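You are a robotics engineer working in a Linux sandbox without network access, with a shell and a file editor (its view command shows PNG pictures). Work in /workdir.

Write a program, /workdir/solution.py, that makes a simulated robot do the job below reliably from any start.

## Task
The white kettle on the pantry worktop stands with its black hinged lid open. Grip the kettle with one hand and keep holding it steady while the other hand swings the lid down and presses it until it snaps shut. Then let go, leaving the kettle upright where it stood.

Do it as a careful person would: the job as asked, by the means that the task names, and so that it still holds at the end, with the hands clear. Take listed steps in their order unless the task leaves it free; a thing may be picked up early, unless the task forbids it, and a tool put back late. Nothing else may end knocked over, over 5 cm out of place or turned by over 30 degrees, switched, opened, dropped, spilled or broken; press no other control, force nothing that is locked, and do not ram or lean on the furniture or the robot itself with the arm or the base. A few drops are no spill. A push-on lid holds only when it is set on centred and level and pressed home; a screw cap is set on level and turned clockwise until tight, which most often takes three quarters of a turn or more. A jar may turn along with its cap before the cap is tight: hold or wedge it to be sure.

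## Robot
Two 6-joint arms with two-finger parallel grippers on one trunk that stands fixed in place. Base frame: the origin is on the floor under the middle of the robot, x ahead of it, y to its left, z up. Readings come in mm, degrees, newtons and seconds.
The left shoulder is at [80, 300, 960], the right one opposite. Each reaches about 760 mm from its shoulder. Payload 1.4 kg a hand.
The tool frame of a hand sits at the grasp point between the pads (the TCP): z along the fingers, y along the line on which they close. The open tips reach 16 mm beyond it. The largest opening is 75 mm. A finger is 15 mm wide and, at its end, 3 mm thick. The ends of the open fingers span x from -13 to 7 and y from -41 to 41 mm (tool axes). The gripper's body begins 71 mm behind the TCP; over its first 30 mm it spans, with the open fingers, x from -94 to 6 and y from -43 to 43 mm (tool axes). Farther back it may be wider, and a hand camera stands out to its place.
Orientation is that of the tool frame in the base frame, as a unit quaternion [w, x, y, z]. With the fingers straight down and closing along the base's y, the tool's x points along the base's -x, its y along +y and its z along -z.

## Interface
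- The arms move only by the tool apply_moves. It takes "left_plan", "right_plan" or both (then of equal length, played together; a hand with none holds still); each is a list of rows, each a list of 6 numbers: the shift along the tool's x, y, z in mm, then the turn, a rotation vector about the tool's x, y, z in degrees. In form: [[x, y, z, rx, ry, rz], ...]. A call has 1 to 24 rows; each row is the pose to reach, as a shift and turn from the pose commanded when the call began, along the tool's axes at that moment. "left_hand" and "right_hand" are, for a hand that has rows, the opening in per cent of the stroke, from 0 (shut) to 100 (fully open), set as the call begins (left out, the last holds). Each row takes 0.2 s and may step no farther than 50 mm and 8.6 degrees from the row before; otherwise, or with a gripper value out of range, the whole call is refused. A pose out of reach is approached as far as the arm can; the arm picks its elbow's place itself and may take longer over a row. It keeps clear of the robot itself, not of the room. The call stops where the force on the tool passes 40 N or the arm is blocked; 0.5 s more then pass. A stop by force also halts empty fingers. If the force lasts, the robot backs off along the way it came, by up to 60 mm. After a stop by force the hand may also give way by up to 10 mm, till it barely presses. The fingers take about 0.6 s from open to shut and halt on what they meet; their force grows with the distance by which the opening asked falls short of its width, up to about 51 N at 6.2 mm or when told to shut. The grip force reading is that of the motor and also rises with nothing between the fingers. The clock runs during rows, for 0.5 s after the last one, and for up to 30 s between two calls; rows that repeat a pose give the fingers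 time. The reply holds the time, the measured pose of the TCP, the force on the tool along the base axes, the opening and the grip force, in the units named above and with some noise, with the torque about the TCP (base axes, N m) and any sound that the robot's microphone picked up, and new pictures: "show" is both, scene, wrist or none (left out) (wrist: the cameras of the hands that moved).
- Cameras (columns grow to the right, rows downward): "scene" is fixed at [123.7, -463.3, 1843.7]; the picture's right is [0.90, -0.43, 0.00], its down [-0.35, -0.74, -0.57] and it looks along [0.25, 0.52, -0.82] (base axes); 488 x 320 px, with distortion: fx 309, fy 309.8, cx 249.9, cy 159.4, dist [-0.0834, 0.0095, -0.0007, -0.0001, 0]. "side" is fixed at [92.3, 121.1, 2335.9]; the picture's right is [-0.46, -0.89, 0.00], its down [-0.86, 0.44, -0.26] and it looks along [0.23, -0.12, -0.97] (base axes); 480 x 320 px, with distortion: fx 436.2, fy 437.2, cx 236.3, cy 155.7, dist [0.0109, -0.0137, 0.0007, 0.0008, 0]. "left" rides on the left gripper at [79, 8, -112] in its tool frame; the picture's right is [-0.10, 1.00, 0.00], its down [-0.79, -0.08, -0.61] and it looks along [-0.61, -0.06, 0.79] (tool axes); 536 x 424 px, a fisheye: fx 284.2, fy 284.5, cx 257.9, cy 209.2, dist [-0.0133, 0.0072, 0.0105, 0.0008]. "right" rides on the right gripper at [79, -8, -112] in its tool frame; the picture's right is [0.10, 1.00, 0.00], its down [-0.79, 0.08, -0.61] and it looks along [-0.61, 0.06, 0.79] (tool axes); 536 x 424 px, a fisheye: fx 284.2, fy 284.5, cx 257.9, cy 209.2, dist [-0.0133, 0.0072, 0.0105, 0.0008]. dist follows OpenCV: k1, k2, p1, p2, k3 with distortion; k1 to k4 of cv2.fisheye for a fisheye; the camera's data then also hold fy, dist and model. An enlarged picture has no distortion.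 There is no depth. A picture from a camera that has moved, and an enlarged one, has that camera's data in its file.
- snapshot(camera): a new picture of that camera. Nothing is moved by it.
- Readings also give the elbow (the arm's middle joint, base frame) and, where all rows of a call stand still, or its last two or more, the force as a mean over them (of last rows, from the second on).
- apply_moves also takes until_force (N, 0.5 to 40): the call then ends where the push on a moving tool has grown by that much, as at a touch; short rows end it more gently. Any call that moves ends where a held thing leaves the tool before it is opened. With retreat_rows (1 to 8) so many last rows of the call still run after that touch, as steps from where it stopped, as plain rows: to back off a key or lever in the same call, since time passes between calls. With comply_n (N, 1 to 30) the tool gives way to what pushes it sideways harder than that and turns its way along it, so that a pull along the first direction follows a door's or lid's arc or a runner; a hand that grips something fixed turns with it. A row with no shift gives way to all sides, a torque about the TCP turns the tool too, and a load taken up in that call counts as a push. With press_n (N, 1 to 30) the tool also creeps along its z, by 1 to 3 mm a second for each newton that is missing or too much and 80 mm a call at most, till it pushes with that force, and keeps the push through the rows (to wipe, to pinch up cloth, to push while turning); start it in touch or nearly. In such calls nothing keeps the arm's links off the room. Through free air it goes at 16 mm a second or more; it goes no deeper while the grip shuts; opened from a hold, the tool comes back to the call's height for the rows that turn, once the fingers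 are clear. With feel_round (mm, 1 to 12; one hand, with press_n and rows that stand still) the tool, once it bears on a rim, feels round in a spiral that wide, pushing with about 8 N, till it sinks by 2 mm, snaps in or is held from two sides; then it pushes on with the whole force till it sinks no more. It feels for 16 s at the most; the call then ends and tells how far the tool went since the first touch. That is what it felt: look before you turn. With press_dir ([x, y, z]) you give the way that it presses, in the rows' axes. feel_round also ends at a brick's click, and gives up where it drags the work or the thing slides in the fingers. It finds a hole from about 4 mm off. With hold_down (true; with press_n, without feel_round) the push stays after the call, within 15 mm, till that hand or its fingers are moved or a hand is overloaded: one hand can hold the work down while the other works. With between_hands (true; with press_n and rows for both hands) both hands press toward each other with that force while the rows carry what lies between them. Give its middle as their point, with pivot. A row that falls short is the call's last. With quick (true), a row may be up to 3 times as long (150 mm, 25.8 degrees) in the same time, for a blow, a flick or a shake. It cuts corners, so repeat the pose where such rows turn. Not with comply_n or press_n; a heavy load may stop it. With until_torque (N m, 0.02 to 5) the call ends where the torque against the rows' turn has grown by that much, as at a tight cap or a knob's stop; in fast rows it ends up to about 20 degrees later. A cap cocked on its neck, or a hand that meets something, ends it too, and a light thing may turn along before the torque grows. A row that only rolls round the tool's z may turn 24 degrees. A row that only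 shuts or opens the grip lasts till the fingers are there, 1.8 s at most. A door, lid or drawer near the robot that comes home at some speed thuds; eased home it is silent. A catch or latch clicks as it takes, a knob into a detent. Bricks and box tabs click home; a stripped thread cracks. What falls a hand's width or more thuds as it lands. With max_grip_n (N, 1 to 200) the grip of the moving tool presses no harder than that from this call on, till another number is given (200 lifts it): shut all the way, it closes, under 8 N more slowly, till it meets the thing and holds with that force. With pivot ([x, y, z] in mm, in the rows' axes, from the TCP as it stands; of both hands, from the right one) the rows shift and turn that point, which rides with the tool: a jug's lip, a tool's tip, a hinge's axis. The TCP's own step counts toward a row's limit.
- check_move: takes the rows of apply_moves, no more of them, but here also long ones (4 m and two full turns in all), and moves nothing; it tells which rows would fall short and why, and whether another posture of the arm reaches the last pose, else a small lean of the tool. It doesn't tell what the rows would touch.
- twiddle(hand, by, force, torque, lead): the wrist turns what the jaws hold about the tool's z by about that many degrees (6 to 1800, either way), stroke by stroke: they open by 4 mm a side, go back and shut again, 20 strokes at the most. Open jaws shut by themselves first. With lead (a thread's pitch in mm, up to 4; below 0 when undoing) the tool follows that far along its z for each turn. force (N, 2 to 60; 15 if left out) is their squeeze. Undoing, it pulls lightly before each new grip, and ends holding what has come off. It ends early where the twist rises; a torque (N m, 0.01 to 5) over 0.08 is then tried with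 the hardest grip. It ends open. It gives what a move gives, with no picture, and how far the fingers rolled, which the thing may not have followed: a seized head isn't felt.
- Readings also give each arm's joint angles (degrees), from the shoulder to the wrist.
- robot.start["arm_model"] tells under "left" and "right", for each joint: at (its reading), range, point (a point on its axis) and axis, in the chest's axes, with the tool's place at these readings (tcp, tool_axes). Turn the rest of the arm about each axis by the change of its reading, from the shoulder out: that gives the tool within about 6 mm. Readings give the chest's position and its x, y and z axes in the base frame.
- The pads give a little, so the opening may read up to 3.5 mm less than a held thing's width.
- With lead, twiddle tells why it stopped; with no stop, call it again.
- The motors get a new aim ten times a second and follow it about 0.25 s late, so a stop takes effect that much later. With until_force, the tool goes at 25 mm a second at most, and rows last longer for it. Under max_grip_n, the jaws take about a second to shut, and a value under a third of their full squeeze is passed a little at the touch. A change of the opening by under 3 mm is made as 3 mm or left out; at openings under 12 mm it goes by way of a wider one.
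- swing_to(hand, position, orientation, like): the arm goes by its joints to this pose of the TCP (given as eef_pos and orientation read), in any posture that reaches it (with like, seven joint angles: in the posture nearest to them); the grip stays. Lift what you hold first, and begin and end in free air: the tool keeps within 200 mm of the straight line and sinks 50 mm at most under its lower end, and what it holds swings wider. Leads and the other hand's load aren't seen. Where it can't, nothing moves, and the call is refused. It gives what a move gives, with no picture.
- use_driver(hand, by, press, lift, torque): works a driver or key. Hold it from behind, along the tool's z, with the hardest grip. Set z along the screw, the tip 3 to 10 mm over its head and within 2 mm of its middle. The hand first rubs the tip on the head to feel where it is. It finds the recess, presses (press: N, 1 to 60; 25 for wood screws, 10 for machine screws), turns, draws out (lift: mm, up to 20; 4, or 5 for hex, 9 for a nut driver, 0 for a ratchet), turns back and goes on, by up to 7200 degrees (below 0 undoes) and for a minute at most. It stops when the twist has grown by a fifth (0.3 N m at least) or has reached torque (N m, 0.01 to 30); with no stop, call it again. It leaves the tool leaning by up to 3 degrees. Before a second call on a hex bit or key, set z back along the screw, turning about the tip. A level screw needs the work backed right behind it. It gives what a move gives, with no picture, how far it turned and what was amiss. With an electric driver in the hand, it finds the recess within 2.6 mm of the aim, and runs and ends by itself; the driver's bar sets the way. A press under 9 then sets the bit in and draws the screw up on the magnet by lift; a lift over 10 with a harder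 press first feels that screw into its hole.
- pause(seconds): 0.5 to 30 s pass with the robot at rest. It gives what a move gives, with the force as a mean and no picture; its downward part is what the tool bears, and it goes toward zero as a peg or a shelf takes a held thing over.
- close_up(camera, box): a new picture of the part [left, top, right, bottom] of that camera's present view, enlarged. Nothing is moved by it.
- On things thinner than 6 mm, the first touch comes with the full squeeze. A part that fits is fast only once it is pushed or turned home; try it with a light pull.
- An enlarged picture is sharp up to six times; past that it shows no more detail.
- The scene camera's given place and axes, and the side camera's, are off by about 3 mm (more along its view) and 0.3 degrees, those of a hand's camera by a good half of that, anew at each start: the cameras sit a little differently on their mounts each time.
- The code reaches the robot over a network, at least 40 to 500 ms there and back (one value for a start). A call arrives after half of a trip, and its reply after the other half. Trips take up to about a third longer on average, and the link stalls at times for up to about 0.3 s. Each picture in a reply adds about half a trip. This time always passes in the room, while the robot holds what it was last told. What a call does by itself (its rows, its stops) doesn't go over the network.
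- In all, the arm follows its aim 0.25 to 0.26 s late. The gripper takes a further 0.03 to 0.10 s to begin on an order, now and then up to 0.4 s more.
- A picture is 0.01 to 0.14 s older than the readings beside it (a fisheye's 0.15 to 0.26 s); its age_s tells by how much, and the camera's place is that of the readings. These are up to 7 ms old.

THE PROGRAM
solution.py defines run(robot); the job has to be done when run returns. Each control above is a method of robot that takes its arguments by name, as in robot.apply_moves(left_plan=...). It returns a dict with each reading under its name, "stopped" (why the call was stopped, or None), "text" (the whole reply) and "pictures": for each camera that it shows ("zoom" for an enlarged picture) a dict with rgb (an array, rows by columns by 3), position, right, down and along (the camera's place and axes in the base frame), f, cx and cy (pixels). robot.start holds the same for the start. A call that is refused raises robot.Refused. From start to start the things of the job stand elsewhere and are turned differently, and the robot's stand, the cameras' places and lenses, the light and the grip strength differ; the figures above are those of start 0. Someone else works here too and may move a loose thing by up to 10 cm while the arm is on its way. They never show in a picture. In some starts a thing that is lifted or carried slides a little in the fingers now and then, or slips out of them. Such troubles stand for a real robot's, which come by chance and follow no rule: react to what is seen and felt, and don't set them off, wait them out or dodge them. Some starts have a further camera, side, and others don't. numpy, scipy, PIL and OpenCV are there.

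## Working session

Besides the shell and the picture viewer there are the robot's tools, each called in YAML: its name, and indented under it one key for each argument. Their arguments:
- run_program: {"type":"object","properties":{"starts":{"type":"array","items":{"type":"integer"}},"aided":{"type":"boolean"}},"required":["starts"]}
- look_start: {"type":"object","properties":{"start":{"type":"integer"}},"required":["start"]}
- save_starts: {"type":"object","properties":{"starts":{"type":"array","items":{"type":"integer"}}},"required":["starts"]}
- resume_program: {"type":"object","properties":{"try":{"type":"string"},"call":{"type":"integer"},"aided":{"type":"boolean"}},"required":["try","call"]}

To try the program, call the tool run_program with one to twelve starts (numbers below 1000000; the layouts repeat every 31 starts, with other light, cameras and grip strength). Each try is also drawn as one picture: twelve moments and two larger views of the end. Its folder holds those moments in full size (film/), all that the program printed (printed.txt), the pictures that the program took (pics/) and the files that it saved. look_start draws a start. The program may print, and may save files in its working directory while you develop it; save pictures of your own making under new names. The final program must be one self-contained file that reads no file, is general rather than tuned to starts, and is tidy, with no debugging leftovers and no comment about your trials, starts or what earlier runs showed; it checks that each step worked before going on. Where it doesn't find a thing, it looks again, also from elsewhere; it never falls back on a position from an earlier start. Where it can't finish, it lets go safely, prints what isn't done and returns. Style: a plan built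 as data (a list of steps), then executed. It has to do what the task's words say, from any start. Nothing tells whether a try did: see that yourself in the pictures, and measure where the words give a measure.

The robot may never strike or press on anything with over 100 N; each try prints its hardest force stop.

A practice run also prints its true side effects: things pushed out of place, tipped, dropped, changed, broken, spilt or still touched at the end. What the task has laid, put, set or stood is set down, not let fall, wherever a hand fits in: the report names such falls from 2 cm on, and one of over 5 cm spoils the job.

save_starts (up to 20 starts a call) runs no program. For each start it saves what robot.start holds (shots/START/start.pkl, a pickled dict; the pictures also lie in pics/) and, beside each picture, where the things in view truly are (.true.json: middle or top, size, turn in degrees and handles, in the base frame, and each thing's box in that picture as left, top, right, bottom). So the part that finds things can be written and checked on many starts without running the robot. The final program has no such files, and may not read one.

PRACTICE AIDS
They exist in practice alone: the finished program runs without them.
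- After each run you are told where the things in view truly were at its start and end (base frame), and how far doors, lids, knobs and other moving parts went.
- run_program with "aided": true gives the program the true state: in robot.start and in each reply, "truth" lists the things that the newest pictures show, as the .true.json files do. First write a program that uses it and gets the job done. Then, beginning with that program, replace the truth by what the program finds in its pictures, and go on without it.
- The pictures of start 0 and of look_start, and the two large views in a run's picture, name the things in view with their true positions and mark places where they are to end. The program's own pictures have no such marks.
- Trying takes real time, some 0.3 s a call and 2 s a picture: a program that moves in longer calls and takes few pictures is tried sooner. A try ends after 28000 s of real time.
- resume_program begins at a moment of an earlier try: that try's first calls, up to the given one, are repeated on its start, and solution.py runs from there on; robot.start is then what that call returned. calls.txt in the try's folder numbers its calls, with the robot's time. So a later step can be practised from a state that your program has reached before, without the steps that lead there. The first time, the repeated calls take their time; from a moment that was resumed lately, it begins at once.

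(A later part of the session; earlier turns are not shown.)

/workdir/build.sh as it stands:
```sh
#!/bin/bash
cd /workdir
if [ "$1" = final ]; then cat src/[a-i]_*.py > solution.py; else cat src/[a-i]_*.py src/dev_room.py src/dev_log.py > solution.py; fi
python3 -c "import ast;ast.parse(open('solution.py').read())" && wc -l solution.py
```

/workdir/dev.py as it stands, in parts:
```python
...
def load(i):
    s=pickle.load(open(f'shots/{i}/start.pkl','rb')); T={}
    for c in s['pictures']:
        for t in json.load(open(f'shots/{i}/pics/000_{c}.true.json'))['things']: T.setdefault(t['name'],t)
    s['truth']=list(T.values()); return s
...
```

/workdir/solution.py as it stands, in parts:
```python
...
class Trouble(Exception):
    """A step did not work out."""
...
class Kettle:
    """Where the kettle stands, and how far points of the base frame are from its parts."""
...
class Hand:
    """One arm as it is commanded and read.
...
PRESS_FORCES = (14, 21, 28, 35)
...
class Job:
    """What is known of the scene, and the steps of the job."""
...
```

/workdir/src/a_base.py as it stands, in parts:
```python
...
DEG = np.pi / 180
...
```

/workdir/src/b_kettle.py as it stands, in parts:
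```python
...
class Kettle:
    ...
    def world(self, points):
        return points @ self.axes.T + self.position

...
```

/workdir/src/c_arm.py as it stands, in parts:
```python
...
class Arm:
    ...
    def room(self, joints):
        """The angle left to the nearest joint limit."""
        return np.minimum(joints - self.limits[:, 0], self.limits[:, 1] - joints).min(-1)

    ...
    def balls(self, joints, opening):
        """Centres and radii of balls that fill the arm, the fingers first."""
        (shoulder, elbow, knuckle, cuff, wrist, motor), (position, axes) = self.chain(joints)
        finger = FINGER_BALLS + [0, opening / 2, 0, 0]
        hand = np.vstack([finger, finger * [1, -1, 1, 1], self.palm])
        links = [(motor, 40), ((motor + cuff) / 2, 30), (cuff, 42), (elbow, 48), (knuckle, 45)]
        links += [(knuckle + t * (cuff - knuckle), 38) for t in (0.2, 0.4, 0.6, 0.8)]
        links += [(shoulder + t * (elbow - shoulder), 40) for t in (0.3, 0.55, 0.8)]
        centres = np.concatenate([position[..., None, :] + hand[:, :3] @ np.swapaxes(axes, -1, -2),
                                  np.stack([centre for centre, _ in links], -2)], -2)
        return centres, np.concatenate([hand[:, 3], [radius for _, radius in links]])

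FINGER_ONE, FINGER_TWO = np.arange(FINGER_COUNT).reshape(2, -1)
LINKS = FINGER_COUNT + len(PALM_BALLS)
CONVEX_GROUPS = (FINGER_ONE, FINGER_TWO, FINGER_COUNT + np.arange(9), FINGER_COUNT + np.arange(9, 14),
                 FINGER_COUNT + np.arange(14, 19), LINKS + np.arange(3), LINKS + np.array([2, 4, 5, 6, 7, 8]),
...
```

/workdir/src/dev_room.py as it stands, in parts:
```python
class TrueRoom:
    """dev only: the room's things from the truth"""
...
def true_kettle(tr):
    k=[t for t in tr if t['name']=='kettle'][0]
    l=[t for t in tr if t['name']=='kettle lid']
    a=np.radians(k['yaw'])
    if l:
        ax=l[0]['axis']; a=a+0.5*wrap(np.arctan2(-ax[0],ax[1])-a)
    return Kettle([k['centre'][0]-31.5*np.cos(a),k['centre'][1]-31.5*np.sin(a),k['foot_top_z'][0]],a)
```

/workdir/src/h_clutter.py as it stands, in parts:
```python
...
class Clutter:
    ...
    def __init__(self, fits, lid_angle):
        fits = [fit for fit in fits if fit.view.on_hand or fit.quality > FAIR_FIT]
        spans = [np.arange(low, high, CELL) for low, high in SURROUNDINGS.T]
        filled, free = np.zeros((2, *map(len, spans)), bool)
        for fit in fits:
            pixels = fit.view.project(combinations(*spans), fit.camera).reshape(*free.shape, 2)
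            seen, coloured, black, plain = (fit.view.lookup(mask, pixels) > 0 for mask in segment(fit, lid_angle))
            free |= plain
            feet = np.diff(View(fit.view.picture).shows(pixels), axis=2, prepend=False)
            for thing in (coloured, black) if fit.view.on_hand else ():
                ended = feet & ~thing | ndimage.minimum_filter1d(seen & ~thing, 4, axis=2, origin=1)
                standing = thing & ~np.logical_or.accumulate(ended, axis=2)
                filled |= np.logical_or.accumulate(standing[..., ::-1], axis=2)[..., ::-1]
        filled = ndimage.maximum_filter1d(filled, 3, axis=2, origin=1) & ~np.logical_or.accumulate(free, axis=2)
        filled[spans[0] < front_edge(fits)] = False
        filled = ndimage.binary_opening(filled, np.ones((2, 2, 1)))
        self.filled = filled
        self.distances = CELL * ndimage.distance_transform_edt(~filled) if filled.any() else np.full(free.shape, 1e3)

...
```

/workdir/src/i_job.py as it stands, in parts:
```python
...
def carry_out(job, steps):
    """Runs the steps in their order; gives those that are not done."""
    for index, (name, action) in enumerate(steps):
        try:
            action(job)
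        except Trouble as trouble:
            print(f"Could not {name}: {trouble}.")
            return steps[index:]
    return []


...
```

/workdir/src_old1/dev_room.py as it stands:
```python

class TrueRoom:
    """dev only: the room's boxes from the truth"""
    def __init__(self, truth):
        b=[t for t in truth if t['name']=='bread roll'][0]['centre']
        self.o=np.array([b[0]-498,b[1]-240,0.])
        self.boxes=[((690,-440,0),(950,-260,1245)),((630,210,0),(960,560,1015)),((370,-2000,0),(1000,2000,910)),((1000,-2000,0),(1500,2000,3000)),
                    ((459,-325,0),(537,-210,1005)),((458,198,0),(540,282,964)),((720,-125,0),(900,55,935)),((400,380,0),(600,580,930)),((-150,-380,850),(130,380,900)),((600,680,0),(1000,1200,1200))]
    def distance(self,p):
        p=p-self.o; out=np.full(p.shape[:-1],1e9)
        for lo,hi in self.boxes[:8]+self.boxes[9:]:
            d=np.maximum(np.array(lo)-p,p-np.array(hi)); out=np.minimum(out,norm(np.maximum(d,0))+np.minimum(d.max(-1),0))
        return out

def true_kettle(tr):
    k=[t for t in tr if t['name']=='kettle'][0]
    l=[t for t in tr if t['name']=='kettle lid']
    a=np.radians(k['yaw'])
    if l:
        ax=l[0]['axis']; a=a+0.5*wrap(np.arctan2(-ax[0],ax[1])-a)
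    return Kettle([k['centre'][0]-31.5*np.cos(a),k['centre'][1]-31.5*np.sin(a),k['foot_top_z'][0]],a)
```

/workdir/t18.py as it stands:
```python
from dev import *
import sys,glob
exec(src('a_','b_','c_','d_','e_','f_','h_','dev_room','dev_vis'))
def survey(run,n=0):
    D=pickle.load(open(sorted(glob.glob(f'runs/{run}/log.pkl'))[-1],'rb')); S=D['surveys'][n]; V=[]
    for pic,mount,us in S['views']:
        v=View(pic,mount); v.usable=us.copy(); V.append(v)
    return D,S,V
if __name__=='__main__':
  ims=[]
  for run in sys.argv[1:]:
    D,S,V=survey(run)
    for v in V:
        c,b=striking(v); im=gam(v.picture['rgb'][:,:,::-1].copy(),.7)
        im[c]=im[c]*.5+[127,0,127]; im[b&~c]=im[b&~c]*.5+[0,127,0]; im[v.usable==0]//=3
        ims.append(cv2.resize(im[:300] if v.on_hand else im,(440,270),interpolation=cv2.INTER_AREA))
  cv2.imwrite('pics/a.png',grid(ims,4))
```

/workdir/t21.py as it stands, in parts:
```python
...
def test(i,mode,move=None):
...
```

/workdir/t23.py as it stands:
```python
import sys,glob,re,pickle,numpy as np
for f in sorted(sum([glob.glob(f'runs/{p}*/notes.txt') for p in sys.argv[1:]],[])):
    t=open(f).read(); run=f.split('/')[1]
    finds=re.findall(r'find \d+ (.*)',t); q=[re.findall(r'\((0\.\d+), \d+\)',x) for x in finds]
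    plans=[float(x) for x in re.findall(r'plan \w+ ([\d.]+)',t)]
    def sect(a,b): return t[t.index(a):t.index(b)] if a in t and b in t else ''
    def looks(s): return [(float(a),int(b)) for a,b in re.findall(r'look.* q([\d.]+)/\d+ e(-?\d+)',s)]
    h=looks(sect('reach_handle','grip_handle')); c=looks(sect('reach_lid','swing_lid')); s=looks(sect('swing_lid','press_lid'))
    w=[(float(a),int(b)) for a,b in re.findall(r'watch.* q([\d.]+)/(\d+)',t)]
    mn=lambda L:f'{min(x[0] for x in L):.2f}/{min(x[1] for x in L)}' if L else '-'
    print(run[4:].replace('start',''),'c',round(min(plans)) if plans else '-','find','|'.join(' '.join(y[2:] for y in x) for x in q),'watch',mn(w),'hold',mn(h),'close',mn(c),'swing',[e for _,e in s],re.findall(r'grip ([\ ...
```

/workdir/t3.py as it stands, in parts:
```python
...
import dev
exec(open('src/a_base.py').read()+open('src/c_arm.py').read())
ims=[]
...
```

```bash
cd /workdir && cat > src/dev_fault.py <<'E'


# ======== dev only: faked faults, chosen by the layout's yaw
FAULTS={54:'moved',-133:'moved',79:'nudged',73:'ajar',-69:'midway',-10:'lookouts',25:'force',-94:'force'}
def inject(robot):
    global find_kettle
    yaw=[t for t in robot.start['truth'] if t['name']=='kettle'][0]['yaw']
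    fault=FAULTS[min(FAULTS,key=lambda y:abs(y-yaw))]; print('fault',fault); n=dict(a=0,b=0)
    init=Job.__init__
    def noside(self,r): init(self,r); self.cameras=[c for c in self.cameras if c!='side']
    Job.__init__=noside
    adv=Job.advance
    if fault in('moved','nudged'):
        def advance(self,hand,poses,step):
            n['a']+=1
            if n['a']==2:
                d=[-50,60,0] if fault=='moved' else [9,-9,0]
                self.kettle=Kettle(self.kettle.position+d,self.kettle.yaw+(0.3 if fault=='moved' else 0.05))
            adv(self,hand,poses,step)
        Job.advance=advance
    if fault=='midway':
        def advance(self,hand,poses,step):
            adv(self,hand,poses,step); n['a']+=hand is self.closer
            if n['a']==2 and hand is self.closer: raise Trouble('faked')
        Job.advance=advance
    pd=Hand.press_down
    if fault=='ajar':
        def press(self,f):
            n['a']+=1
            if n['a']==1: raise Trouble('faked')
            pd(self,f)
        Hand.press_down=press
    if fault=='force':
        def press(self,f):
            pd(self,f); self.station.clicks=int(f==PRESS_FORCES[-1])
        Hand.press_down=press
    if fault=='lookouts':
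        fk=find_kettle
        def find_kettle(*a):
            r=fk(*a); n['a']+=1
            return None if n['a']<3 else r
_run2=run
def run(robot):
    inject(robot); _run2(robot)
E
./build.sh && cat src/dev_fault.py >> solution.py && python3 -c "import ast;ast.parse(open('solution.py').read())"
```

```text
1465 solution.py
```

run_program:
  starts: [21,3,7,24,6,8,28,12]
  aided: true

```text
start 21: the program ran to its end; ended at 209 s after 83 calls; force stops 0; side effects: none; picture: runs/018_start21/film.png
truly, at the start (base frame, mm): kettle middle [547.0, -15.0, 1008.0], turned 54.0 degrees; kettle lid middle [559.0, 3.0, 1166.0], turned to 81.9 degrees (shut 0.0, open 82.0); mug middle [548.0, -260.0, 957.0], turned -72.0 degrees; bread roll middle [548.0, 240.0, 933.0]; teaspoon middle [528.0, -430.0, 917.0], turned 10.0 degrees; side plate middle [548.0, 480.0, 920.0], turned 0.0 degrees; sandwich press switch middle [697.0, 240.0, 938.0], turned to -7.0 degrees (shut -7.0, open 7.0); kettle switch middle [639.0, -53.0, 932.0], turned to -0.0 degrees (shut 0.0, open 14.0); pantry unit cupboard door middle [477.0, -178.0, 515.0], turned to 0.0 degrees (shut 0.0, open 94.0); snack cupboard second door middle [457.0, 380.0, 480.0], turned to 0.0 degrees (shut 0.0, open 92.0); coffee machine switch middle [743.0, -398.0, 928.0], turned to -7.0 degrees (shut -7.0, open 7.0)
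truly, at the end (base frame, mm): kettle middle [547.0, -14.0, 1008.0], turned 53.0 degrees; kettle lid middle [529.0, -36.0, 1109.0], turned to -0.0 degrees (shut 0.0, open 82.0); mug middle [548.0, -260.0, 957.0], turned -72.0 degrees; bread roll middle [548.0, 240.0, 933.0]; teaspoon middle [528.0, -430.0, 917.0], turned 10.0 degrees; side plate middle [548.0, 480.0, 920.0], turned 0.0 degrees
truly, parts that move: kettle lid turns from 0 (shut) to 82 (open) degrees: 81.9 at the start, -0 to 81.9 on the way, -0 at the end; sandwich press switch turns from -7 (shut) to 7 (open) degrees: -7 at the start, -7 to -7 on the way, -7 at the end; kettle switch turns from 0 (shut) to 14 (open) degrees: -0 at the start, -0 to -0 on the way, 0 at the end; pantry unit cupboard door turns from 0 (shut) to 94 (open) degrees: 0 at the start, 0 to 0 on the way, 0 at the end; snack cupboard second door turns from 0 (shut) to 92 (open) degrees: 0 at the start, 0 to 0 on the way, 0 at the end; coffee machine switch turns from -7 (shut) to 7 (open) degrees: -7 at the start, -7 to -7 on the way, -7 at the end; sandwich press plate turns from 0 (shut) to 100 (open) degrees: -0 at the start, -0 to -0 on the way, -0 at the end
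fault moved
Could not reach for the handle: the kettle is no longer where it was.
The lid is shut and the hands are clear.
calls 83 press [14] secs 682

start 3: the program ran to its end; ended at 193 s after 73 calls; force stops 0; side effects: none; picture: runs/018_start3/film.png
truly, at the start (base frame, mm): kettle middle [483.0, -4.0, 1008.0], turned -133.0 degrees; kettle lid middle [469.0, -20.0, 1166.0], turned to 81.9 degrees (shut 0.0, open 82.0); mug middle [498.0, -260.0, 957.0], turned -72.0 degrees; bread roll middle [498.0, 240.0, 933.0]; teaspoon middle [478.0, -430.0, 917.0], turned 10.0 degrees; side plate middle [498.0, 480.0, 920.0], turned 0.0 degrees; kettle switch middle [397.0, 45.0, 932.0], turned to -0.0 degrees (shut 0.0, open 14.0); sandwich press switch middle [647.0, 240.0, 938.0], turned to -7.0 degrees (shut -7.0, open 7.0); coffee machine switch middle [693.0, -398.0, 928.0], turned to -7.0 degrees (shut -7.0, open 7.0); pantry unit cupboard door middle [427.0, -178.0, 515.0], turned to 0.0 degrees (shut 0.0, open 94.0); snack cupboard second door middle [407.0, 380.0, 480.0], turned to 0.0 degrees (shut 0.0, open 92.0); mug middle [551.0, 670.0, 957.0], turned 0.0 degrees
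truly, at the end (base frame, mm): kettle middle [484.0, -4.0, 1008.0], turned -133.0 degrees; kettle lid middle [503.0, 16.0, 1109.0], turned to -0.0 degrees (shut 0.0, open 82.0); mug middle [498.0, -260.0, 957.0], turned -72.0 degrees; kettle switch middle [397.0, 44.0, 932.0], turned to 0.0 degrees (shut 0.0, open 14.0); bread roll middle [498.0, 240.0, 933.0]; teaspoon middle [478.0, -430.0, 917.0], turned 10.0 degrees; side plate middle [498.0, 480.0, 920.0], turned 0.0 degrees
truly, parts that move: kettle lid turns from 0 (shut) to 82 (open) degrees: 81.9 at the start, -0 to 81.9 on the way, -0 at the end; kettle switch turns from 0 (shut) to 14 (open) degrees: -0 at the start, -0 to -0 on the way, 0 at the end; sandwich press switch turns from -7 (shut) to 7 (open) degrees: -7 at the start, -7 to -7 on the way, -7 at the end; coffee machine switch turns from -7 (shut) to 7 (open) degrees: -7 at the start, -7 to -7 on the way, -7 at the end; pantry unit cupboard door turns from 0 (shut) to 94 (open) degrees: 0 at the start, 0 to 0 on the way, 0 at the end; snack cupboard second door turns from 0 (shut) to 92 (open) degrees: 0 at the start, 0 to 0 on the way, 0 at the end; sandwich press plate turns from 0 (shut) to 100 (open) degrees: -0 at the start, -0 to -0 on the way, -0 at the end
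fault moved
Could not reach for the handle: the kettle is no longer where it was.
The lid is shut and the hands are clear.
calls 73 press [14] secs 615

start 7: the program ran to its end; ended at 169 s after 65 calls; force stops 0; side effects: none; picture: runs/018_start7/film.png
truly, at the start (base frame, mm): kettle middle [459.0, -15.0, 1008.0], turned 79.0 degrees; kettle lid middle [463.0, 6.0, 1166.0], turned to 81.9 degrees (shut 0.0, open 82.0); mug middle [498.0, -260.0, 957.0], turned -72.0 degrees; bread roll middle [498.0, 240.0, 933.0]; teaspoon middle [478.0, -430.0, 917.0], turned 10.0 degrees; side plate middle [498.0, 480.0, 920.0], turned 0.0 degrees; sandwich press switch middle [647.0, 240.0, 938.0], turned to -7.0 degrees (shut -7.0, open 7.0); kettle switch middle [558.0, -10.0, 932.0], turned to -0.0 degrees (shut 0.0, open 14.0); coffee machine switch middle [693.0, -398.0, 928.0], turned to -7.0 degrees (shut -7.0, open 7.0); pantry unit cupboard door middle [427.0, -178.0, 515.0], turned to 0.0 degrees (shut 0.0, open 94.0); snack cupboard second door middle [407.0, 380.0, 480.0], turned to 0.0 degrees (shut 0.0, open 92.0); mug middle [551.0, 670.0, 957.0], turned 0.0 degrees
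truly, at the end (base frame, mm): kettle middle [460.0, -15.0, 1008.0], turned 78.0 degrees; kettle lid middle [454.0, -42.0, 1109.0], turned to -0.0 degrees (shut 0.0, open 82.0); mug middle [498.0, -260.0, 957.0], turned -72.0 degrees; bread roll middle [498.0, 240.0, 933.0]; teaspoon middle [478.0, -430.0, 917.0], turned 10.0 degrees; side plate middle [498.0, 480.0, 920.0], turned 0.0 degrees; kettle switch middle [559.0, -11.0, 932.0], turned to 0.0 degrees (shut 0.0, open 14.0)
truly, parts that move: kettle lid turns from 0 (shut) to 82 (open) degrees: 81.9 at the start, -0 to 81.9 on the way, -0 at the end; sandwich press switch turns from -7 (shut) to 7 (open) degrees: -7 at the start, -7 to -7 on the way, -7 at the end; kettle switch turns from 0 (shut) to 14 (open) degrees: -0 at the start, -0 to -0 on the way, 0 at the end; coffee machine switch turns from -7 (shut) to 7 (open) degrees: -7 at the start, -7 to -7 on the way, -7 at the end; pantry unit cupboard door turns from 0 (shut) to 94 (open) degrees: 0 at the start, 0 to 0 on the way, 0 at the end; snack cupboard second door turns from 0 (shut) to 92 (open) degrees: 0 at the start, 0 to 0 on the way, 0 at the end; sandwich press plate turns from 0 (shut) to 100 (open) degrees: -0 at the start, -0 to -0 on the way, -0 at the end
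fault nudged
The lid is shut and the hands are clear.
calls 65 press [14] secs 569

start 24: the program ran to its end; ended at 310 s after 135 calls; force stops 0; side effects: none; picture: runs/018_start24/film.png
truly, at the start (base frame, mm): kettle middle [559.0, 47.0, 1008.0], turned 73.0 degrees; kettle lid middle [565.0, 68.0, 1166.0], turned to 81.9 degrees (shut 0.0, open 82.0); bread roll middle [498.0, 290.0, 933.0]; teaspoon middle [478.0, -380.0, 917.0], turned 10.0 degrees; mug middle [498.0, -210.0, 957.0], turned -72.0 degrees; side plate middle [498.0, 530.0, 920.0], turned 0.0 degrees; sandwich press switch middle [647.0, 290.0, 938.0], turned to -7.0 degrees (shut -7.0, open 7.0); coffee machine switch middle [693.0, -348.0, 928.0], turned to -7.0 degrees (shut -7.0, open 7.0); oat drink carton middle [494.0, 498.0, 581.0], turned -92.0 degrees; pantry unit cupboard door middle [427.0, -128.0, 515.0], turned to 0.0 degrees (shut 0.0, open 94.0); snack cupboard second door middle [407.0, 430.0, 480.0], turned to 0.0 degrees (shut 0.0, open 92.0); kettle switch middle [659.0, 41.0, 932.0], turned to -0.0 degrees (shut 0.0, open 14.0)
truly, at the end (base frame, mm): kettle middle [561.0, 49.0, 1008.0], turned 71.0 degrees; kettle lid middle [551.0, 23.0, 1109.0], turned to -0.0 degrees (shut 0.0, open 82.0); mug middle [498.0, -210.0, 957.0], turned -72.0 degrees; bread roll middle [498.0, 290.0, 933.0]; teaspoon middle [478.0, -380.0, 917.0], turned 10.0 degrees
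truly, parts that move: kettle lid turns from 0 (shut) to 82 (open) degrees: 81.9 at the start, -0 to 81.9 on the way, -0 at the end; sandwich press switch turns from -7 (shut) to 7 (open) degrees: -7 at the start, -7 to -7 on the way, -7 at the end; coffee machine switch turns from -7 (shut) to 7 (open) degrees: -7 at the start, -7 to -7 on the way, -7 at the end; pantry unit cupboard door turns from 0 (shut) to 94 (open) degrees: 0 at the start, 0 to 0 on the way, 0 at the end; snack cupboard second door turns from 0 (shut) to 92 (open) degrees: 0 at the start, 0 to 0 on the way, 0 at the end; kettle switch turns from 0 (shut) to 14 (open) degrees: -0 at the start, -0 to -0 on the way, 0 at the end; sandwich press plate turns from 0 (shut) to 100 (open) degrees: -0 at the start, -0 to -0 on the way, -0 at the end; coffee machine lid turns from 0 (shut) to 100 (open) degrees: -0 at the start, -0 to -0 on the way, -0 at the end
fault ajar
Could not press the lid until it snaps: faked.
The lid is shut and the hands are clear.
calls 135 press [14] secs 1004

start 6: the program ran to its end; ended at 296 s after 119 calls; force stops 0; side effects: none; picture: runs/018_start6/film.png
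truly, at the start (base frame, mm): kettle middle [562.0, 3.0, 1008.0], turned -69.0 degrees; kettle lid middle [570.0, -18.0, 1166.0], turned to 81.9 degrees (shut 0.0, open 82.0); mug middle [498.0, -260.0, 957.0], turned -72.0 degrees; bread roll middle [498.0, 240.0, 933.0]; teaspoon middle [478.0, -430.0, 917.0], turned 10.0 degrees; side plate middle [498.0, 480.0, 920.0], turned 0.0 degrees; kettle switch middle [480.0, -54.0, 932.0], turned to -0.0 degrees (shut 0.0, open 14.0); coffee machine switch middle [693.0, -398.0, 928.0], turned to -7.0 degrees (shut -7.0, open 7.0); pantry unit cupboard door middle [427.0, -178.0, 515.0], turned to 0.0 degrees (shut 0.0, open 94.0); snack cupboard second door middle [407.0, 380.0, 480.0], turned to 0.0 degrees (shut 0.0, open 92.0); mug middle [551.0, 670.0, 957.0], turned 0.0 degrees
truly, at the end (base frame, mm): kettle middle [567.0, 2.0, 1008.0], turned -67.0 degrees; kettle lid middle [556.0, 28.0, 1109.0], turned to -0.0 degrees (shut 0.0, open 82.0); mug middle [498.0, -260.0, 957.0], turned -72.0 degrees; bread roll middle [498.0, 240.0, 933.0]; kettle switch middle [487.0, -58.0, 932.0], turned to 0.0 degrees (shut 0.0, open 14.0); teaspoon middle [478.0, -430.0, 917.0], turned 10.0 degrees; side plate middle [498.0, 480.0, 920.0], turned 0.0 degrees
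truly, parts that move: kettle lid turns from 0 (shut) to 82 (open) degrees: 81.9 at the start, -0 to 81.9 on the way, -0 at the end; kettle switch turns from 0 (shut) to 14 (open) degrees: -0 at the start, -0 to -0 on the way, 0 at the end; coffee machine switch turns from -7 (shut) to 7 (open) degrees: -7 at the start, -7 to -7 on the way, -7 at the end; pantry unit cupboard door turns from 0 (shut) to 94 (open) degrees: 0 at the start, 0 to 0 on the way, 0 at the end; snack cupboard second door turns from 0 (shut) to 92 (open) degrees: 0 at the start, 0 to 0 on the way, 0 at the end; sandwich press switch turns from -7 (shut) to 7 (open) degrees: -7 at the start, -7 to -7 on the way, -7 at the end; coffee machine lid turns from 0 (shut) to 100 (open) degrees: -0 at the start, -0 to -0 on the way, -0 at the end; sandwich press plate turns from 0 (shut) to 100 (open) degrees: -0 at the start, -0 to -0 on the way, -0 at the end
fault midway
Could not reach behind the lid: faked.
The lid is shut and the hands are clear.
calls 119 press [14] secs 906

start 8: the program ran to its end; ended at 194 s after 73 calls; force stops 0; side effects: none; picture: runs/018_start8/film.png
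truly, at the start (base frame, mm): kettle middle [463.0, -47.0, 1008.0], turned -10.0 degrees; kettle lid middle [484.0, -50.0, 1166.0], turned to 81.9 degrees (shut 0.0, open 82.0); bread roll middle [448.0, 190.0, 933.0]; side plate middle [448.0, 430.0, 920.0], turned 0.0 degrees; teaspoon middle [428.0, -480.0, 917.0], turned 10.0 degrees; mug middle [448.0, -310.0, 957.0], turned -72.0 degrees; sandwich press switch middle [597.0, 190.0, 938.0], turned to -7.0 degrees (shut -7.0, open 7.0); mug middle [501.0, 620.0, 957.0], turned 0.0 degrees; kettle switch middle [469.0, -146.0, 932.0], turned to -0.0 degrees (shut 0.0, open 14.0); sandwich press plate middle [711.0, 300.0, 1003.0], turned to -0.0 degrees (shut 0.0, open 100.0); coffee machine switch middle [643.0, -448.0, 928.0], turned to -7.0 degrees (shut -7.0, open 7.0); microwave timer dial middle [548.0, 647.0, 1007.0], turned to -0.0 degrees (shut 0.0, open 300.0); microwave power dial middle [548.0, 647.0, 1104.0], turned to 180.0 degrees (shut 0.0, open 180.0); sandwich press middle [734.0, 300.0, 944.0], turned -90.0 degrees
truly, at the end (base frame, mm): kettle middle [465.0, -47.0, 1008.0], turned -9.0 degrees; kettle lid middle [438.0, -42.0, 1109.0], turned to -0.0 degrees (shut 0.0, open 82.0); mug middle [448.0, -310.0, 957.0], turned -72.0 degrees; bread roll middle [448.0, 190.0, 933.0]; kettle switch middle [474.0, -146.0, 932.0], turned to 0.0 degrees (shut 0.0, open 14.0); side plate middle [448.0, 430.0, 920.0], turned 0.0 degrees; teaspoon middle [428.0, -480.0, 917.0], turned 10.0 degrees; sandwich press switch middle [597.0, 190.0, 938.0], turned to -7.0 degrees (shut -7.0, open 7.0)
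truly, parts that move: kettle lid turns from 0 (shut) to 82 (open) degrees: 81.9 at the start, -0 to 81.9 on the way, -0 at the end; sandwich press switch turns from -7 (shut) to 7 (open) degrees: -7 at the start, -7 to -7 on the way, -7 at the end; kettle switch turns from 0 (shut) to 14 (open) degrees: -0 at the start, -0 to -0 on the way, 0 at the end; sandwich press plate turns from 0 (shut) to 100 (open) degrees: -0 at the start, -0 to -0 on the way, -0 at the end; coffee machine switch turns from -7 (shut) to 7 (open) degrees: -7 at the start, -7 to -7 on the way, -7 at the end; microwave timer dial turns from 0 (shut) to 300 (open) degrees: -0 at the start, -0 to -0 on the way, -0 at the end; microwave power dial turns from 0 (shut) to 180 (open) degrees: 180 at the start, 180 to 180 on the way, 180 at the end; coffee machine lid turns from 0 (shut) to 100 (open) degrees: -0 at the start, -0 to -0 on the way, -0 at the end
fault lookouts
The lid is shut and the hands are clear.
calls 73 press [14] secs 659

start 28: the program ran to its end; ended at 195 s after 73 calls; force stops 0; side effects: none; picture: runs/018_start28/film.png
truly, at the start (base frame, mm): kettle middle [586.0, -20.0, 1008.0], turned 25.0 degrees; kettle lid middle [605.0, -10.0, 1166.0], turned to 81.9 degrees (shut 0.0, open 82.0); mug middle [598.0, -260.0, 957.0], turned -72.0 degrees; bread roll middle [598.0, 240.0, 933.0]; teaspoon middle [578.0, -430.0, 917.0], turned 10.0 degrees; side plate middle [598.0, 480.0, 920.0], turned 0.0 degrees; kettle switch middle [648.0, -97.0, 932.0], turned to -0.0 degrees (shut 0.0, open 14.0); sandwich press switch middle [747.0, 240.0, 938.0], turned to -7.0 degrees (shut -7.0, open 7.0); pantry unit cupboard door middle [527.0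, -178.0, 515.0], turned to 0.0 degrees (shut 0.0, open 94.0); coffee machine switch middle [793.0, -398.0, 928.0], turned to -7.0 degrees (shut -7.0, open 7.0); snack cupboard second door middle [507.0, 380.0, 480.0], turned to 0.0 degrees (shut 0.0, open 92.0); mug middle [651.0, 670.0, 957.0], turned 0.0 degrees
truly, at the end (base frame, mm): kettle middle [588.0, -19.0, 1008.0], turned 24.0 degrees; kettle lid middle [562.0, -30.0, 1109.0], turned to -0.0 degrees (shut 0.0, open 82.0); mug middle [598.0, -260.0, 957.0], turned -72.0 degrees; bread roll middle [598.0, 240.0, 933.0]
truly, parts that move: kettle lid turns from 0 (shut) to 82 (open) degrees: 81.9 at the start, -0 to 81.9 on the way, -0 at the end; kettle switch turns from 0 (shut) to 14 (open) degrees: -0 at the start, -0 to -0 on the way, 0 at the end; sandwich press switch turns from -7 (shut) to 7 (open) degrees: -7 at the start, -7 to -7 on the way, -7 at the end; pantry unit cupboard door turns from 0 (shut) to 94 (open) degrees: 0 at the start, 0 to 0 on the way, 0 at the end; coffee machine switch turns from -7 (shut) to 7 (open) degrees: -7 at the start, -7 to -7 on the way, -7 at the end; snack cupboard second door turns from 0 (shut) to 92 (open) degrees: 0 at the start, 0 to 0 on the way, 0 at the end; sandwich press plate turns from 0 (shut) to 100 (open) degrees: -0 at the start, -0 to -0 on the way, -0 at the end
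fault force
The lid is shut and the hands are clear.
calls 73 press [14, 21, 28, 35] secs 657

start 12: the program ran to its end; ended at 172 s after 67 calls; force stops 0; side effects: none; picture: runs/018_start12/film.png
truly, at the start (base frame, mm): kettle middle [471.0, 20.0, 1008.0], turned -94.0 degrees; kettle lid middle [470.0, -2.0, 1166.0], turned to 81.9 degrees (shut 0.0, open 82.0); mug middle [498.0, -260.0, 957.0], turned -72.0 degrees; teaspoon middle [478.0, -430.0, 917.0], turned 10.0 degrees; bread roll middle [498.0, 240.0, 933.0]; side plate middle [498.0, 480.0, 920.0], turned 0.0 degrees; kettle switch middle [373.0, 2.0, 932.0], turned to -0.0 degrees (shut 0.0, open 14.0); sandwich press switch middle [647.0, 240.0, 938.0], turned to -7.0 degrees (shut -7.0, open 7.0); coffee machine switch middle [693.0, -398.0, 928.0], turned to -7.0 degrees (shut -7.0, open 7.0); pantry unit cupboard door middle [427.0, -178.0, 515.0], turned to 0.0 degrees (shut 0.0, open 94.0); snack cupboard second door middle [407.0, 380.0, 480.0], turned to 0.0 degrees (shut 0.0, open 92.0)
truly, at the end (base frame, mm): kettle middle [471.0, 19.0, 1008.0], turned -93.0 degrees; kettle lid middle [474.0, 47.0, 1109.0], turned to -0.0 degrees (shut 0.0, open 82.0); bread roll middle [498.0, 240.0, 933.0]; mug middle [498.0, -260.0, 957.0], turned -72.0 degrees; kettle switch middle [374.0, 1.0, 932.0], turned to 0.0 degrees (shut 0.0, open 14.0); teaspoon middle [478.0, -430.0, 917.0], turned 10.0 degrees; side plate middle [498.0, 480.0, 920.0], turned 0.0 degrees; sandwich press switch middle [647.0, 240.0, 938.0], turned to -7.0 degrees (shut -7.0, open 7.0)
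truly, parts that move: kettle lid turns from 0 (shut) to 82 (open) degrees: 81.9 at the start, -0 to 81.9 on the way, -0 at the end; kettle switch turns from 0 (shut) to 14 (open) degrees: -0 at the start, -0 to -0 on the way, 0 at the end; sandwich press switch turns from -7 (shut) to 7 (open) degrees: -7 at the start, -7 to -7 on the way, -7 at the end; coffee machine switch turns from -7 (shut) to 7 (open) degrees: -7 at the start, -7 to -7 on the way, -7 at the end; pantry unit cupboard door turns from 0 (shut) to 94 (open) degrees: 0 at the start, 0 to 0 on the way, 0 at the end; snack cupboard second door turns from 0 (shut) to 92 (open) degrees: 0 at the start, 0 to 0 on the way, 0 at the end; sandwich press plate turns from 0 (shut) to 100 (open) degrees: -0 at the start, -0 to -0 on the way, -0 at the end
fault force
The lid is shut and the hands are clear.
calls 67 press [14, 21, 28, 35] secs 571
```

```bash
cd /workdir && python3 t23.py 018 | tr -d "'" | cut -c1-190; grep -h "reply" runs/018*/notes.txt | sed -E 's/reply [0-9]+//' | sort | uniq -c; grep -B1 -h TROUBLE runs/018_start21/notes.txt runs/018_start3/notes.txt; grep -h "watch" runs/018_start7/notes.txt | head -4
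```

```text
12 c 1 find 78 75 57|73 78 65 watch 0.77/201 hold 0.70/114 close 0.73/91 swing [75, 47, 58] [(22.4, 28.2)]  
21 c 18 find 76 82 66|75 81 65|73 78 58 watch 0.80/161 hold 0.67/56 close 0.68/45 swing [30, 15, 16] [(22.1, 25.8)] TROUBLE 
24 c 12 find 83 75 73|72 67 69|74 68 71 watch 0.65/130 hold 0.66/102 close 0.59/29 swing [32, 15, 7] [(22.9, 28.2)] TROUBLE 
28 c 40 find 71 75 65|69 76 65 watch 0.75/182 hold 0.57/39 close 0.34/6 swing [49, 15, 9] [(25.3, 26.2)]  
3 c 1 find 79 76 78|8 76 78|74 77 71 watch 0.76/249 hold 0.70/99 close 0.65/58 swing [30, 9, 10] [(22.1, 28.5)] TROUBLE 
6 c 7 find 79 84 71|78 83 72|75 82 67 watch 0.78/208 hold 0.62/77 close 0.61/32 swing [48, 23, 31] [(24.5, 28.0)] TROUBLE 
7 c 1 find 74 72 72|74 73 68 watch 0.73/154 hold 0.75/107 close 0.67/79 swing [54, 24, 22] [(23.2, 28.7)]  
8 c 23 find 7 89 55|71 85 5|79 78 56|7 84 55 watch 0.73/144 hold 0.66/60 close 0.55/24 swing [47, 23, 26] [(22.9, 28.0)]  
      8     {'heard': 'click'} None
   watch 14 q0.80/179 [49.7, -59.4, -0.0, -16.5]
   TROUBLE the kettle is no longer where it was
--
   watch 14 q0.78/261 [49.8, -59.0, -0.1, -16.9]
   TROUBLE the kettle is no longer where it was
   watch 8 q0.73/154 [0.1, -0.1, 0.0, -0.1]
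   watch 11 q0.74/157 [0.0, -0.1, 0.0, -0.2]
   watch 14 q0.74/158 [-8.8, 8.7, 0.1, -2.8]
   watch 17 q0.74/157 [-8.9, 8.7, 0.0, -2.9]
```

View /workdir/runs/018_start8/film.png

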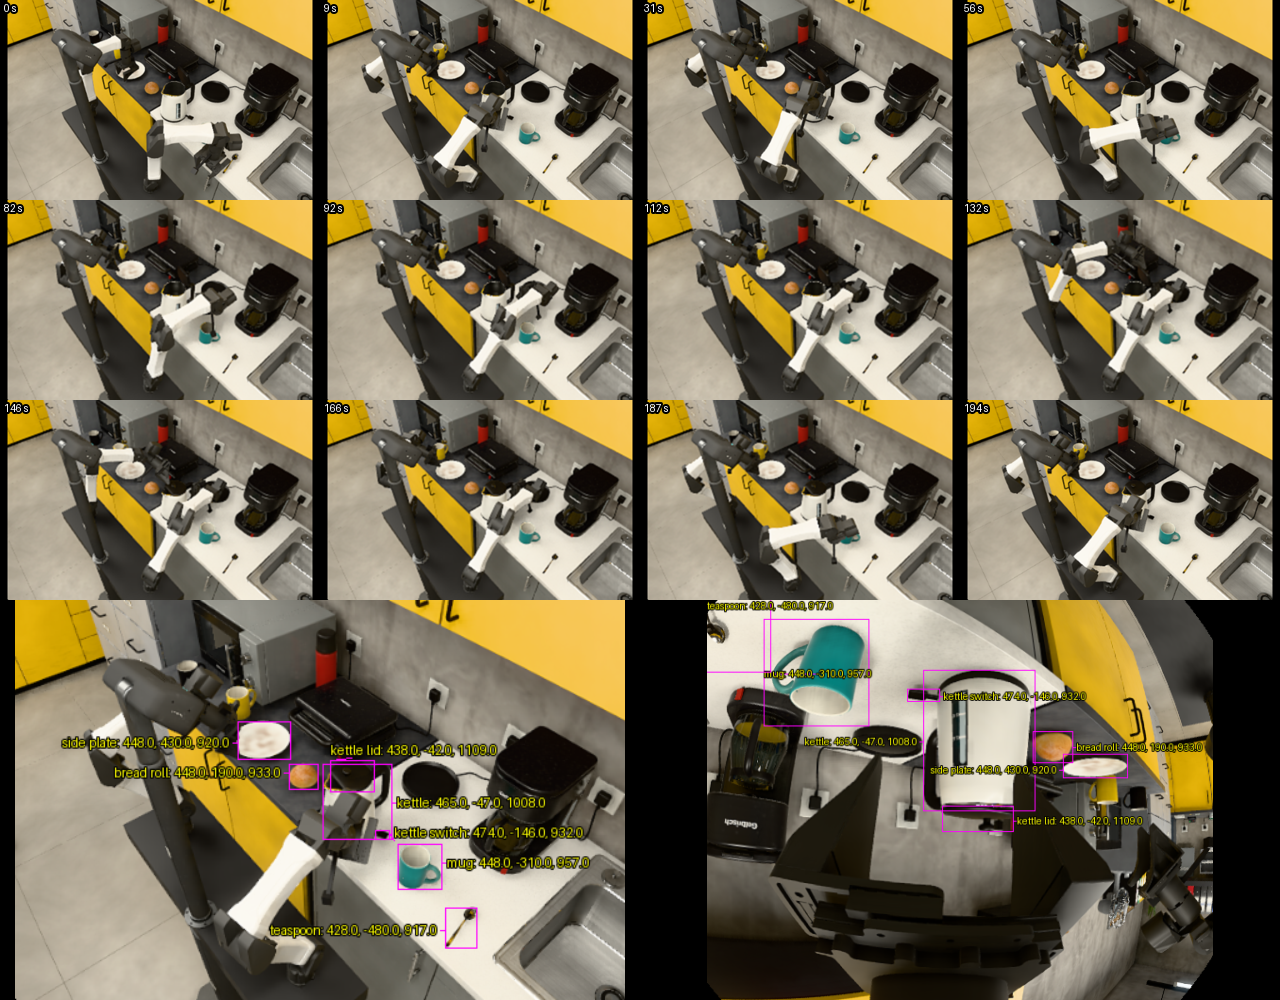

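```bash
cd /workdir && export OMP_NUM_THREADS=1 OPENBLAS_NUM_THREADS=1 && cat > t26.py <<'E'
from t21 import *
rows=[]
for i in range(31):
    s=load(i); room=TrueRoom(s['truth']); k=true_kettle(s['truth']); rows.append([*room.o[:2],*(k.position-room.o)[:2],k.yaw/DEG,k.world(np.array([125.,0,0]))[0]])
R=np.array(rows).round().astype(int)
for ox in sorted(set(R[:,0])): print(ox,[(int(r[2]),int(r[3]),int(r[4])) for r in R[R[:,0]==ox]])
print('oy',sorted(set(R[:,1].tolist())),'handle x',np.sort(R[:,5])[-8:])
E
python3 t26.py
```

```text
-50 [(590, -27, -79), (482, 9, -10), (502, 9, -119), (503, 24, -12), (529, 12, 161)]
0 [(450, -31, 0), (570, 27, -86), (505, 19, -133), (551, 32, -69), (453, -46, 79), (526, 10, -109), (473, 51, -94), (532, -67, 98), (504, -24, 90), (547, 10, 166), (591, -52, -165), (552, -38, 85), (508, -51, 149), (550, -33, 73), (559, -36, 108), (531, 14, -159), (513, -14, -132)]
50 [(514, 29, -153), (533, 20, -133), (512, -35, 172), (478, -40, 54), (508, 25, 179), (535, 35, -175)]
100 [(502, 16, 174), (501, 15, -113), (457, -33, 25)]
oy [-50, 0, 50] handle x [564 574 575 578 587 595 602 671]
```

```bash
cd /workdir && export OMP_NUM_THREADS=1 OPENBLAS_NUM_THREADS=1 && cat > t27.py <<'E'
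from t21 import *
import re
rng=np.random.default_rng(int(sys.argv[1])); n=0
while n<int(sys.argv[2]):
    i=int(rng.integers(31)); s=load(i); room=TrueRoom(s['truth']); k=true_kettle(s['truth'])
    p=room.o[:2]+[rng.uniform(450,590),rng.uniform(-60,50)]; yaw=rng.uniform(-75,75)
    if not 430<p[0]<600: continue
    n+=1; o=test(i,'t',[*(p-k.position[:2]),yaw-k.yaw/DEG])
    print(round(p[0]+125*np.cos(yaw*DEG)),p.round().astype(int),re.sub(r' [gs]\[[^]]*\]| a\d+','',o.split(' ',1)[1]),flush=True)
E
(python3 t27.py 1 18 > o1.txt 2>&1 &  python3 t27.py 2 18 > o2.txt 2>&1; wait); cat o1.txt o2.txt | sort -n | cut -c1-100
```

```text
539 [459 -19] y-50 r c12/109 body21 room39/39 | 26/50 r29 | 11/37 r73 | 22/54 r75
562 [518  48] y69 l c3/71 body23 room31/31 | 24/63 r49 | 14/43 r65 | 24/57 r75
570 [484 -30] y-47 r c8/198 body20 room45/45 | 26/57 r31 | 11/37 r64 | 23/63 r75
575 [494 -13] y49 l c10/112 body21 room18/18 | 26/63 r24 | 13/40 r66 | 22/53 r75
581 [515 -38] y58 l c8/56 body20 room27/27 | 26/76 r33 | 15/41 r75 | 22/51 r75
583 [540  29] y70 l c4/55 body22 room29/29 | 24/65 r42 | 14/46 r67 | 22/55 r75
584 [470  66] y-24 r c9/95 body21 room57/57 | 27/60 r37 | 12/35 r66 | 20/42 r75
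584 [471 -12] y25 l c8/81 body19 room41/41 | 26/50 r26 | 12/41 r67 | 26/47 r75
600 [489  96] y27 l c29/204 body16 room13/13 | 26/45 r8 | 10/43 r58 | 26/50 r70
602 [542  80] y-61 r c7/51 body20 room34/34 | 26/84 r31 | 14/50 r76 | 23/55 r75
604 [488  -9] y22 l c8/84 body20 room77/77 | 26/47 r42 | 12/40 r63 | 22/47 r75
606 [501 -50] y-33 r c16/173 body21 room42/42 | 26/53 r39 | 8/40 r57 | 23/53 r74
608 [567 -18] y71 l c2/42 body25 room30/30 | 26/70 r36 | 16/43 r67 | 24/50 r75
611 [486  32] y1 r c25/34 body14 room63/63 | 27/51 r16 | 15/40 r75 | 22/54 r75
611 [548 -10] y60 l c3/83 body21 room27/27 | 26/65 r28 | 13/49 r66 | 23/45 r75
612 [488 -38] y9 l c21/45 body16 room42/42 | 27/50 r20 | 13/40 r74 | 24/53 r75
616 [525 -24] y43 l c7/140 body19 room26/26 | 26/61 r25 | 11/31 r67 | 26/57 r75
620 [505 -39] y-23 r c13/112 body21 room39/39 | 26/55 r33 | 10/41 r60 | 22/54 r75
625 [527 -57] y38 l c7/124 body19 room52/52 | 26/56 r35 | 11/44 r69 | 22/58 r75
630 [506  48] y-6 r c24/42 body15 room42/42 | 27/51 r20 | 15/44 r70 | 21/56 r75
631 [511  38] y17 l c27/115 body14 room15/15 | 26/48 r14 | 11/44 r61 | 27/51 r75
632 [546 -23] y-46 r c15/999 body20 room57/57 | 27/58 r41 | 7/38 r61 | 25/67 r75
634 [513 -45] y-15 r c18/90 body17 room38/38 | 27/57 r26 | 12/42 r60 | 24/53 r75
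634 [559  11] y53 l c21/183 body21 room17/17 | 26/66 r30 | 8/37 r67 | 23/54 r75
636 [525  25] y-27 r c17/139 body22 room47/47 | 27/49 r32 | 9/39 r59 | 22/51 r75
636 [573  14] y-60 r c11/182 body22 room14/14 | 27/65 r17 | 12/35 r66 | 23/49 r75
640 [518 -12] y-12 r c18/72 body18 room72/72 | 27/54 r24 | 14/44 r61 | 26/49 r75
645 [557  35] y-46 r c9/210 body20 room40/40 | 27/70 r37 | 10/38 r65 | 21/49 r75
645 [572  55] y54 l c26/999 body21 room12/12 | 27/67 r17 | 8/35 r55 | 22/59 r72
653 [586  -3] y-58 r c7/217 body20 room39/39 | 27/59 r40 | 10/32 r64 | 23/50 r75
659 [567 -29] y-43 r c17/999 body20 room38/38 | 26/60 r39 | 7/39 r70 | 21/42 r75
661 [545  33] y22 l c45/999 body12 room5/5 | 26/49 r7 | 9/46 r56 | 25/54 r67
675 [584  25] y-43 r c33/999 body20 room24/24 | 27/52 r12 | 11/35 r58 | 23/52 r74
689 [579  -8] y29 l c43/999 body12 room30/30 | 26/51 r10 | 7/39 r64 | 26/49 r75
694 [574 -40] y16 l c46/999 body11 room72/72 | 25/45 r12 | 9/39 r57 | 21/50 r74
695 [571  36] y-4 r c103/108 body-2 room37/37 | 14/36 r6 | 15/46 r60 | 22/53 r75
```

```bash
cd /workdir && python3 - <<'E'
import re
def sub(p,*pairs):
    s=open(p).read()
    for a,b in pairs:
        assert a in s,(p,a); s=s.replace(a,b)
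    open(p,'w').write(s)
sub('src/h_clutter.py',("        self.filled = filled\n",""))
sub('src/c_arm.py',("for _, radius in links]])\n\nFINGER_ONE","for _, radius in links]])\n\n\n# The balls in groups, each of which makes a convex part; the first four are those that the hand's camera sees.\nFINGER_ONE"))
sub('src/i_job.py',("        except Trouble as trouble:","        except (Trouble, ValueError, cv2.error) as trouble:"))
import glob
for i,p in enumerate(sorted(glob.glob('src/[a-i]_*.py'))):
    s=open(p).read().strip('\n')+'\n'
    open(p,'w').write(('\n\n' if i else '')+s)
E
./build.sh final && awk 'length>120{print FILENAME":"FNR": "$0}' src/[a-i]_*.py; python3 - <<'E'
import ast,re,collections
s=open('/workdir/solution.py').read(); t=ast.parse(s)
c=collections.Counter(re.findall(r'[A-Za-z_]\w*',s))
names=set()
for n in ast.walk(t):
    if isinstance(n,(ast.FunctionDef,ast.ClassDef)): names.add(n.name)
    if isinstance(n,ast.Name) and isinstance(n.ctx,ast.Store): names.add(n.id)
    if isinstance(n,ast.Attribute) and isinstance(n.ctx,ast.Store): names.add(n.attr)
print('once',[n for n in names if c[n]==1])
for f in ast.walk(t):
    if isinstance(f,ast.FunctionDef):
        st={n.id for n in ast.walk(f) if isinstance(n,ast.Name) and isinstance(n.ctx,ast.Store)}|{a.arg for a in f.args.args}
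        ld={n.id for n in ast.walk(f) if isinstance(n,ast.Name) and isinstance(n.ctx,ast.Load)}
        if st-ld-{'_','self'}: print(f.name,st-ld-{'_','self'})
st={n.attr for n in ast.walk(t) if isinstance(n,ast.Attribute) and isinstance(n.ctx,ast.Store)}; ld={n.attr for n in ast.walk(t) if isinstance(n,ast.Attribute) and isinstance(n.ctx,ast.Load)}
print('attrs',st-ld); print(re.findall(r'\n{4,}',s), [l for l in s.splitlines() if l!=l.rstrip()])
E
grep -n "\.parts" src/[a-i]_*.py
```

```text
1372 solution.py
src/e_sight.py:228:         pixels, aside = (view.project(places[members, None] + p @ facing) for p in (points[keep], points[keep] + across))
src/e_sight.py:256:     biases = [lock_on(view, kettle, lid_angle, KNOWN[:4], np.zeros(6), np.maximum(view.doubt, loose)).bias for view in views]
src/h_clutter.py:17:         scores += np.max([fit.view.lookup(fit.view.edge_maps, pixels, direction_index(s * normals)) for s in (1, -1)], 0)
src/i_job.py:146:         options = [(*choose_plan(hand.arm, self.other(hand).arm, self.kettle, self.clutter), hand) for hand in self.hands.values()]
once ['run']
balls {'wrist'}
attrs set()
[] []
src/e_sight.py:122:        self.view, self.points, self.parts = view, points[keep], parts[keep]
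src/e_sight.py:156:        self.support, self.parts = (np.sqrt(clear) * np.exp(-0.5 * (found / 1.5) ** 2))[seen], edges.parts[seen]
```

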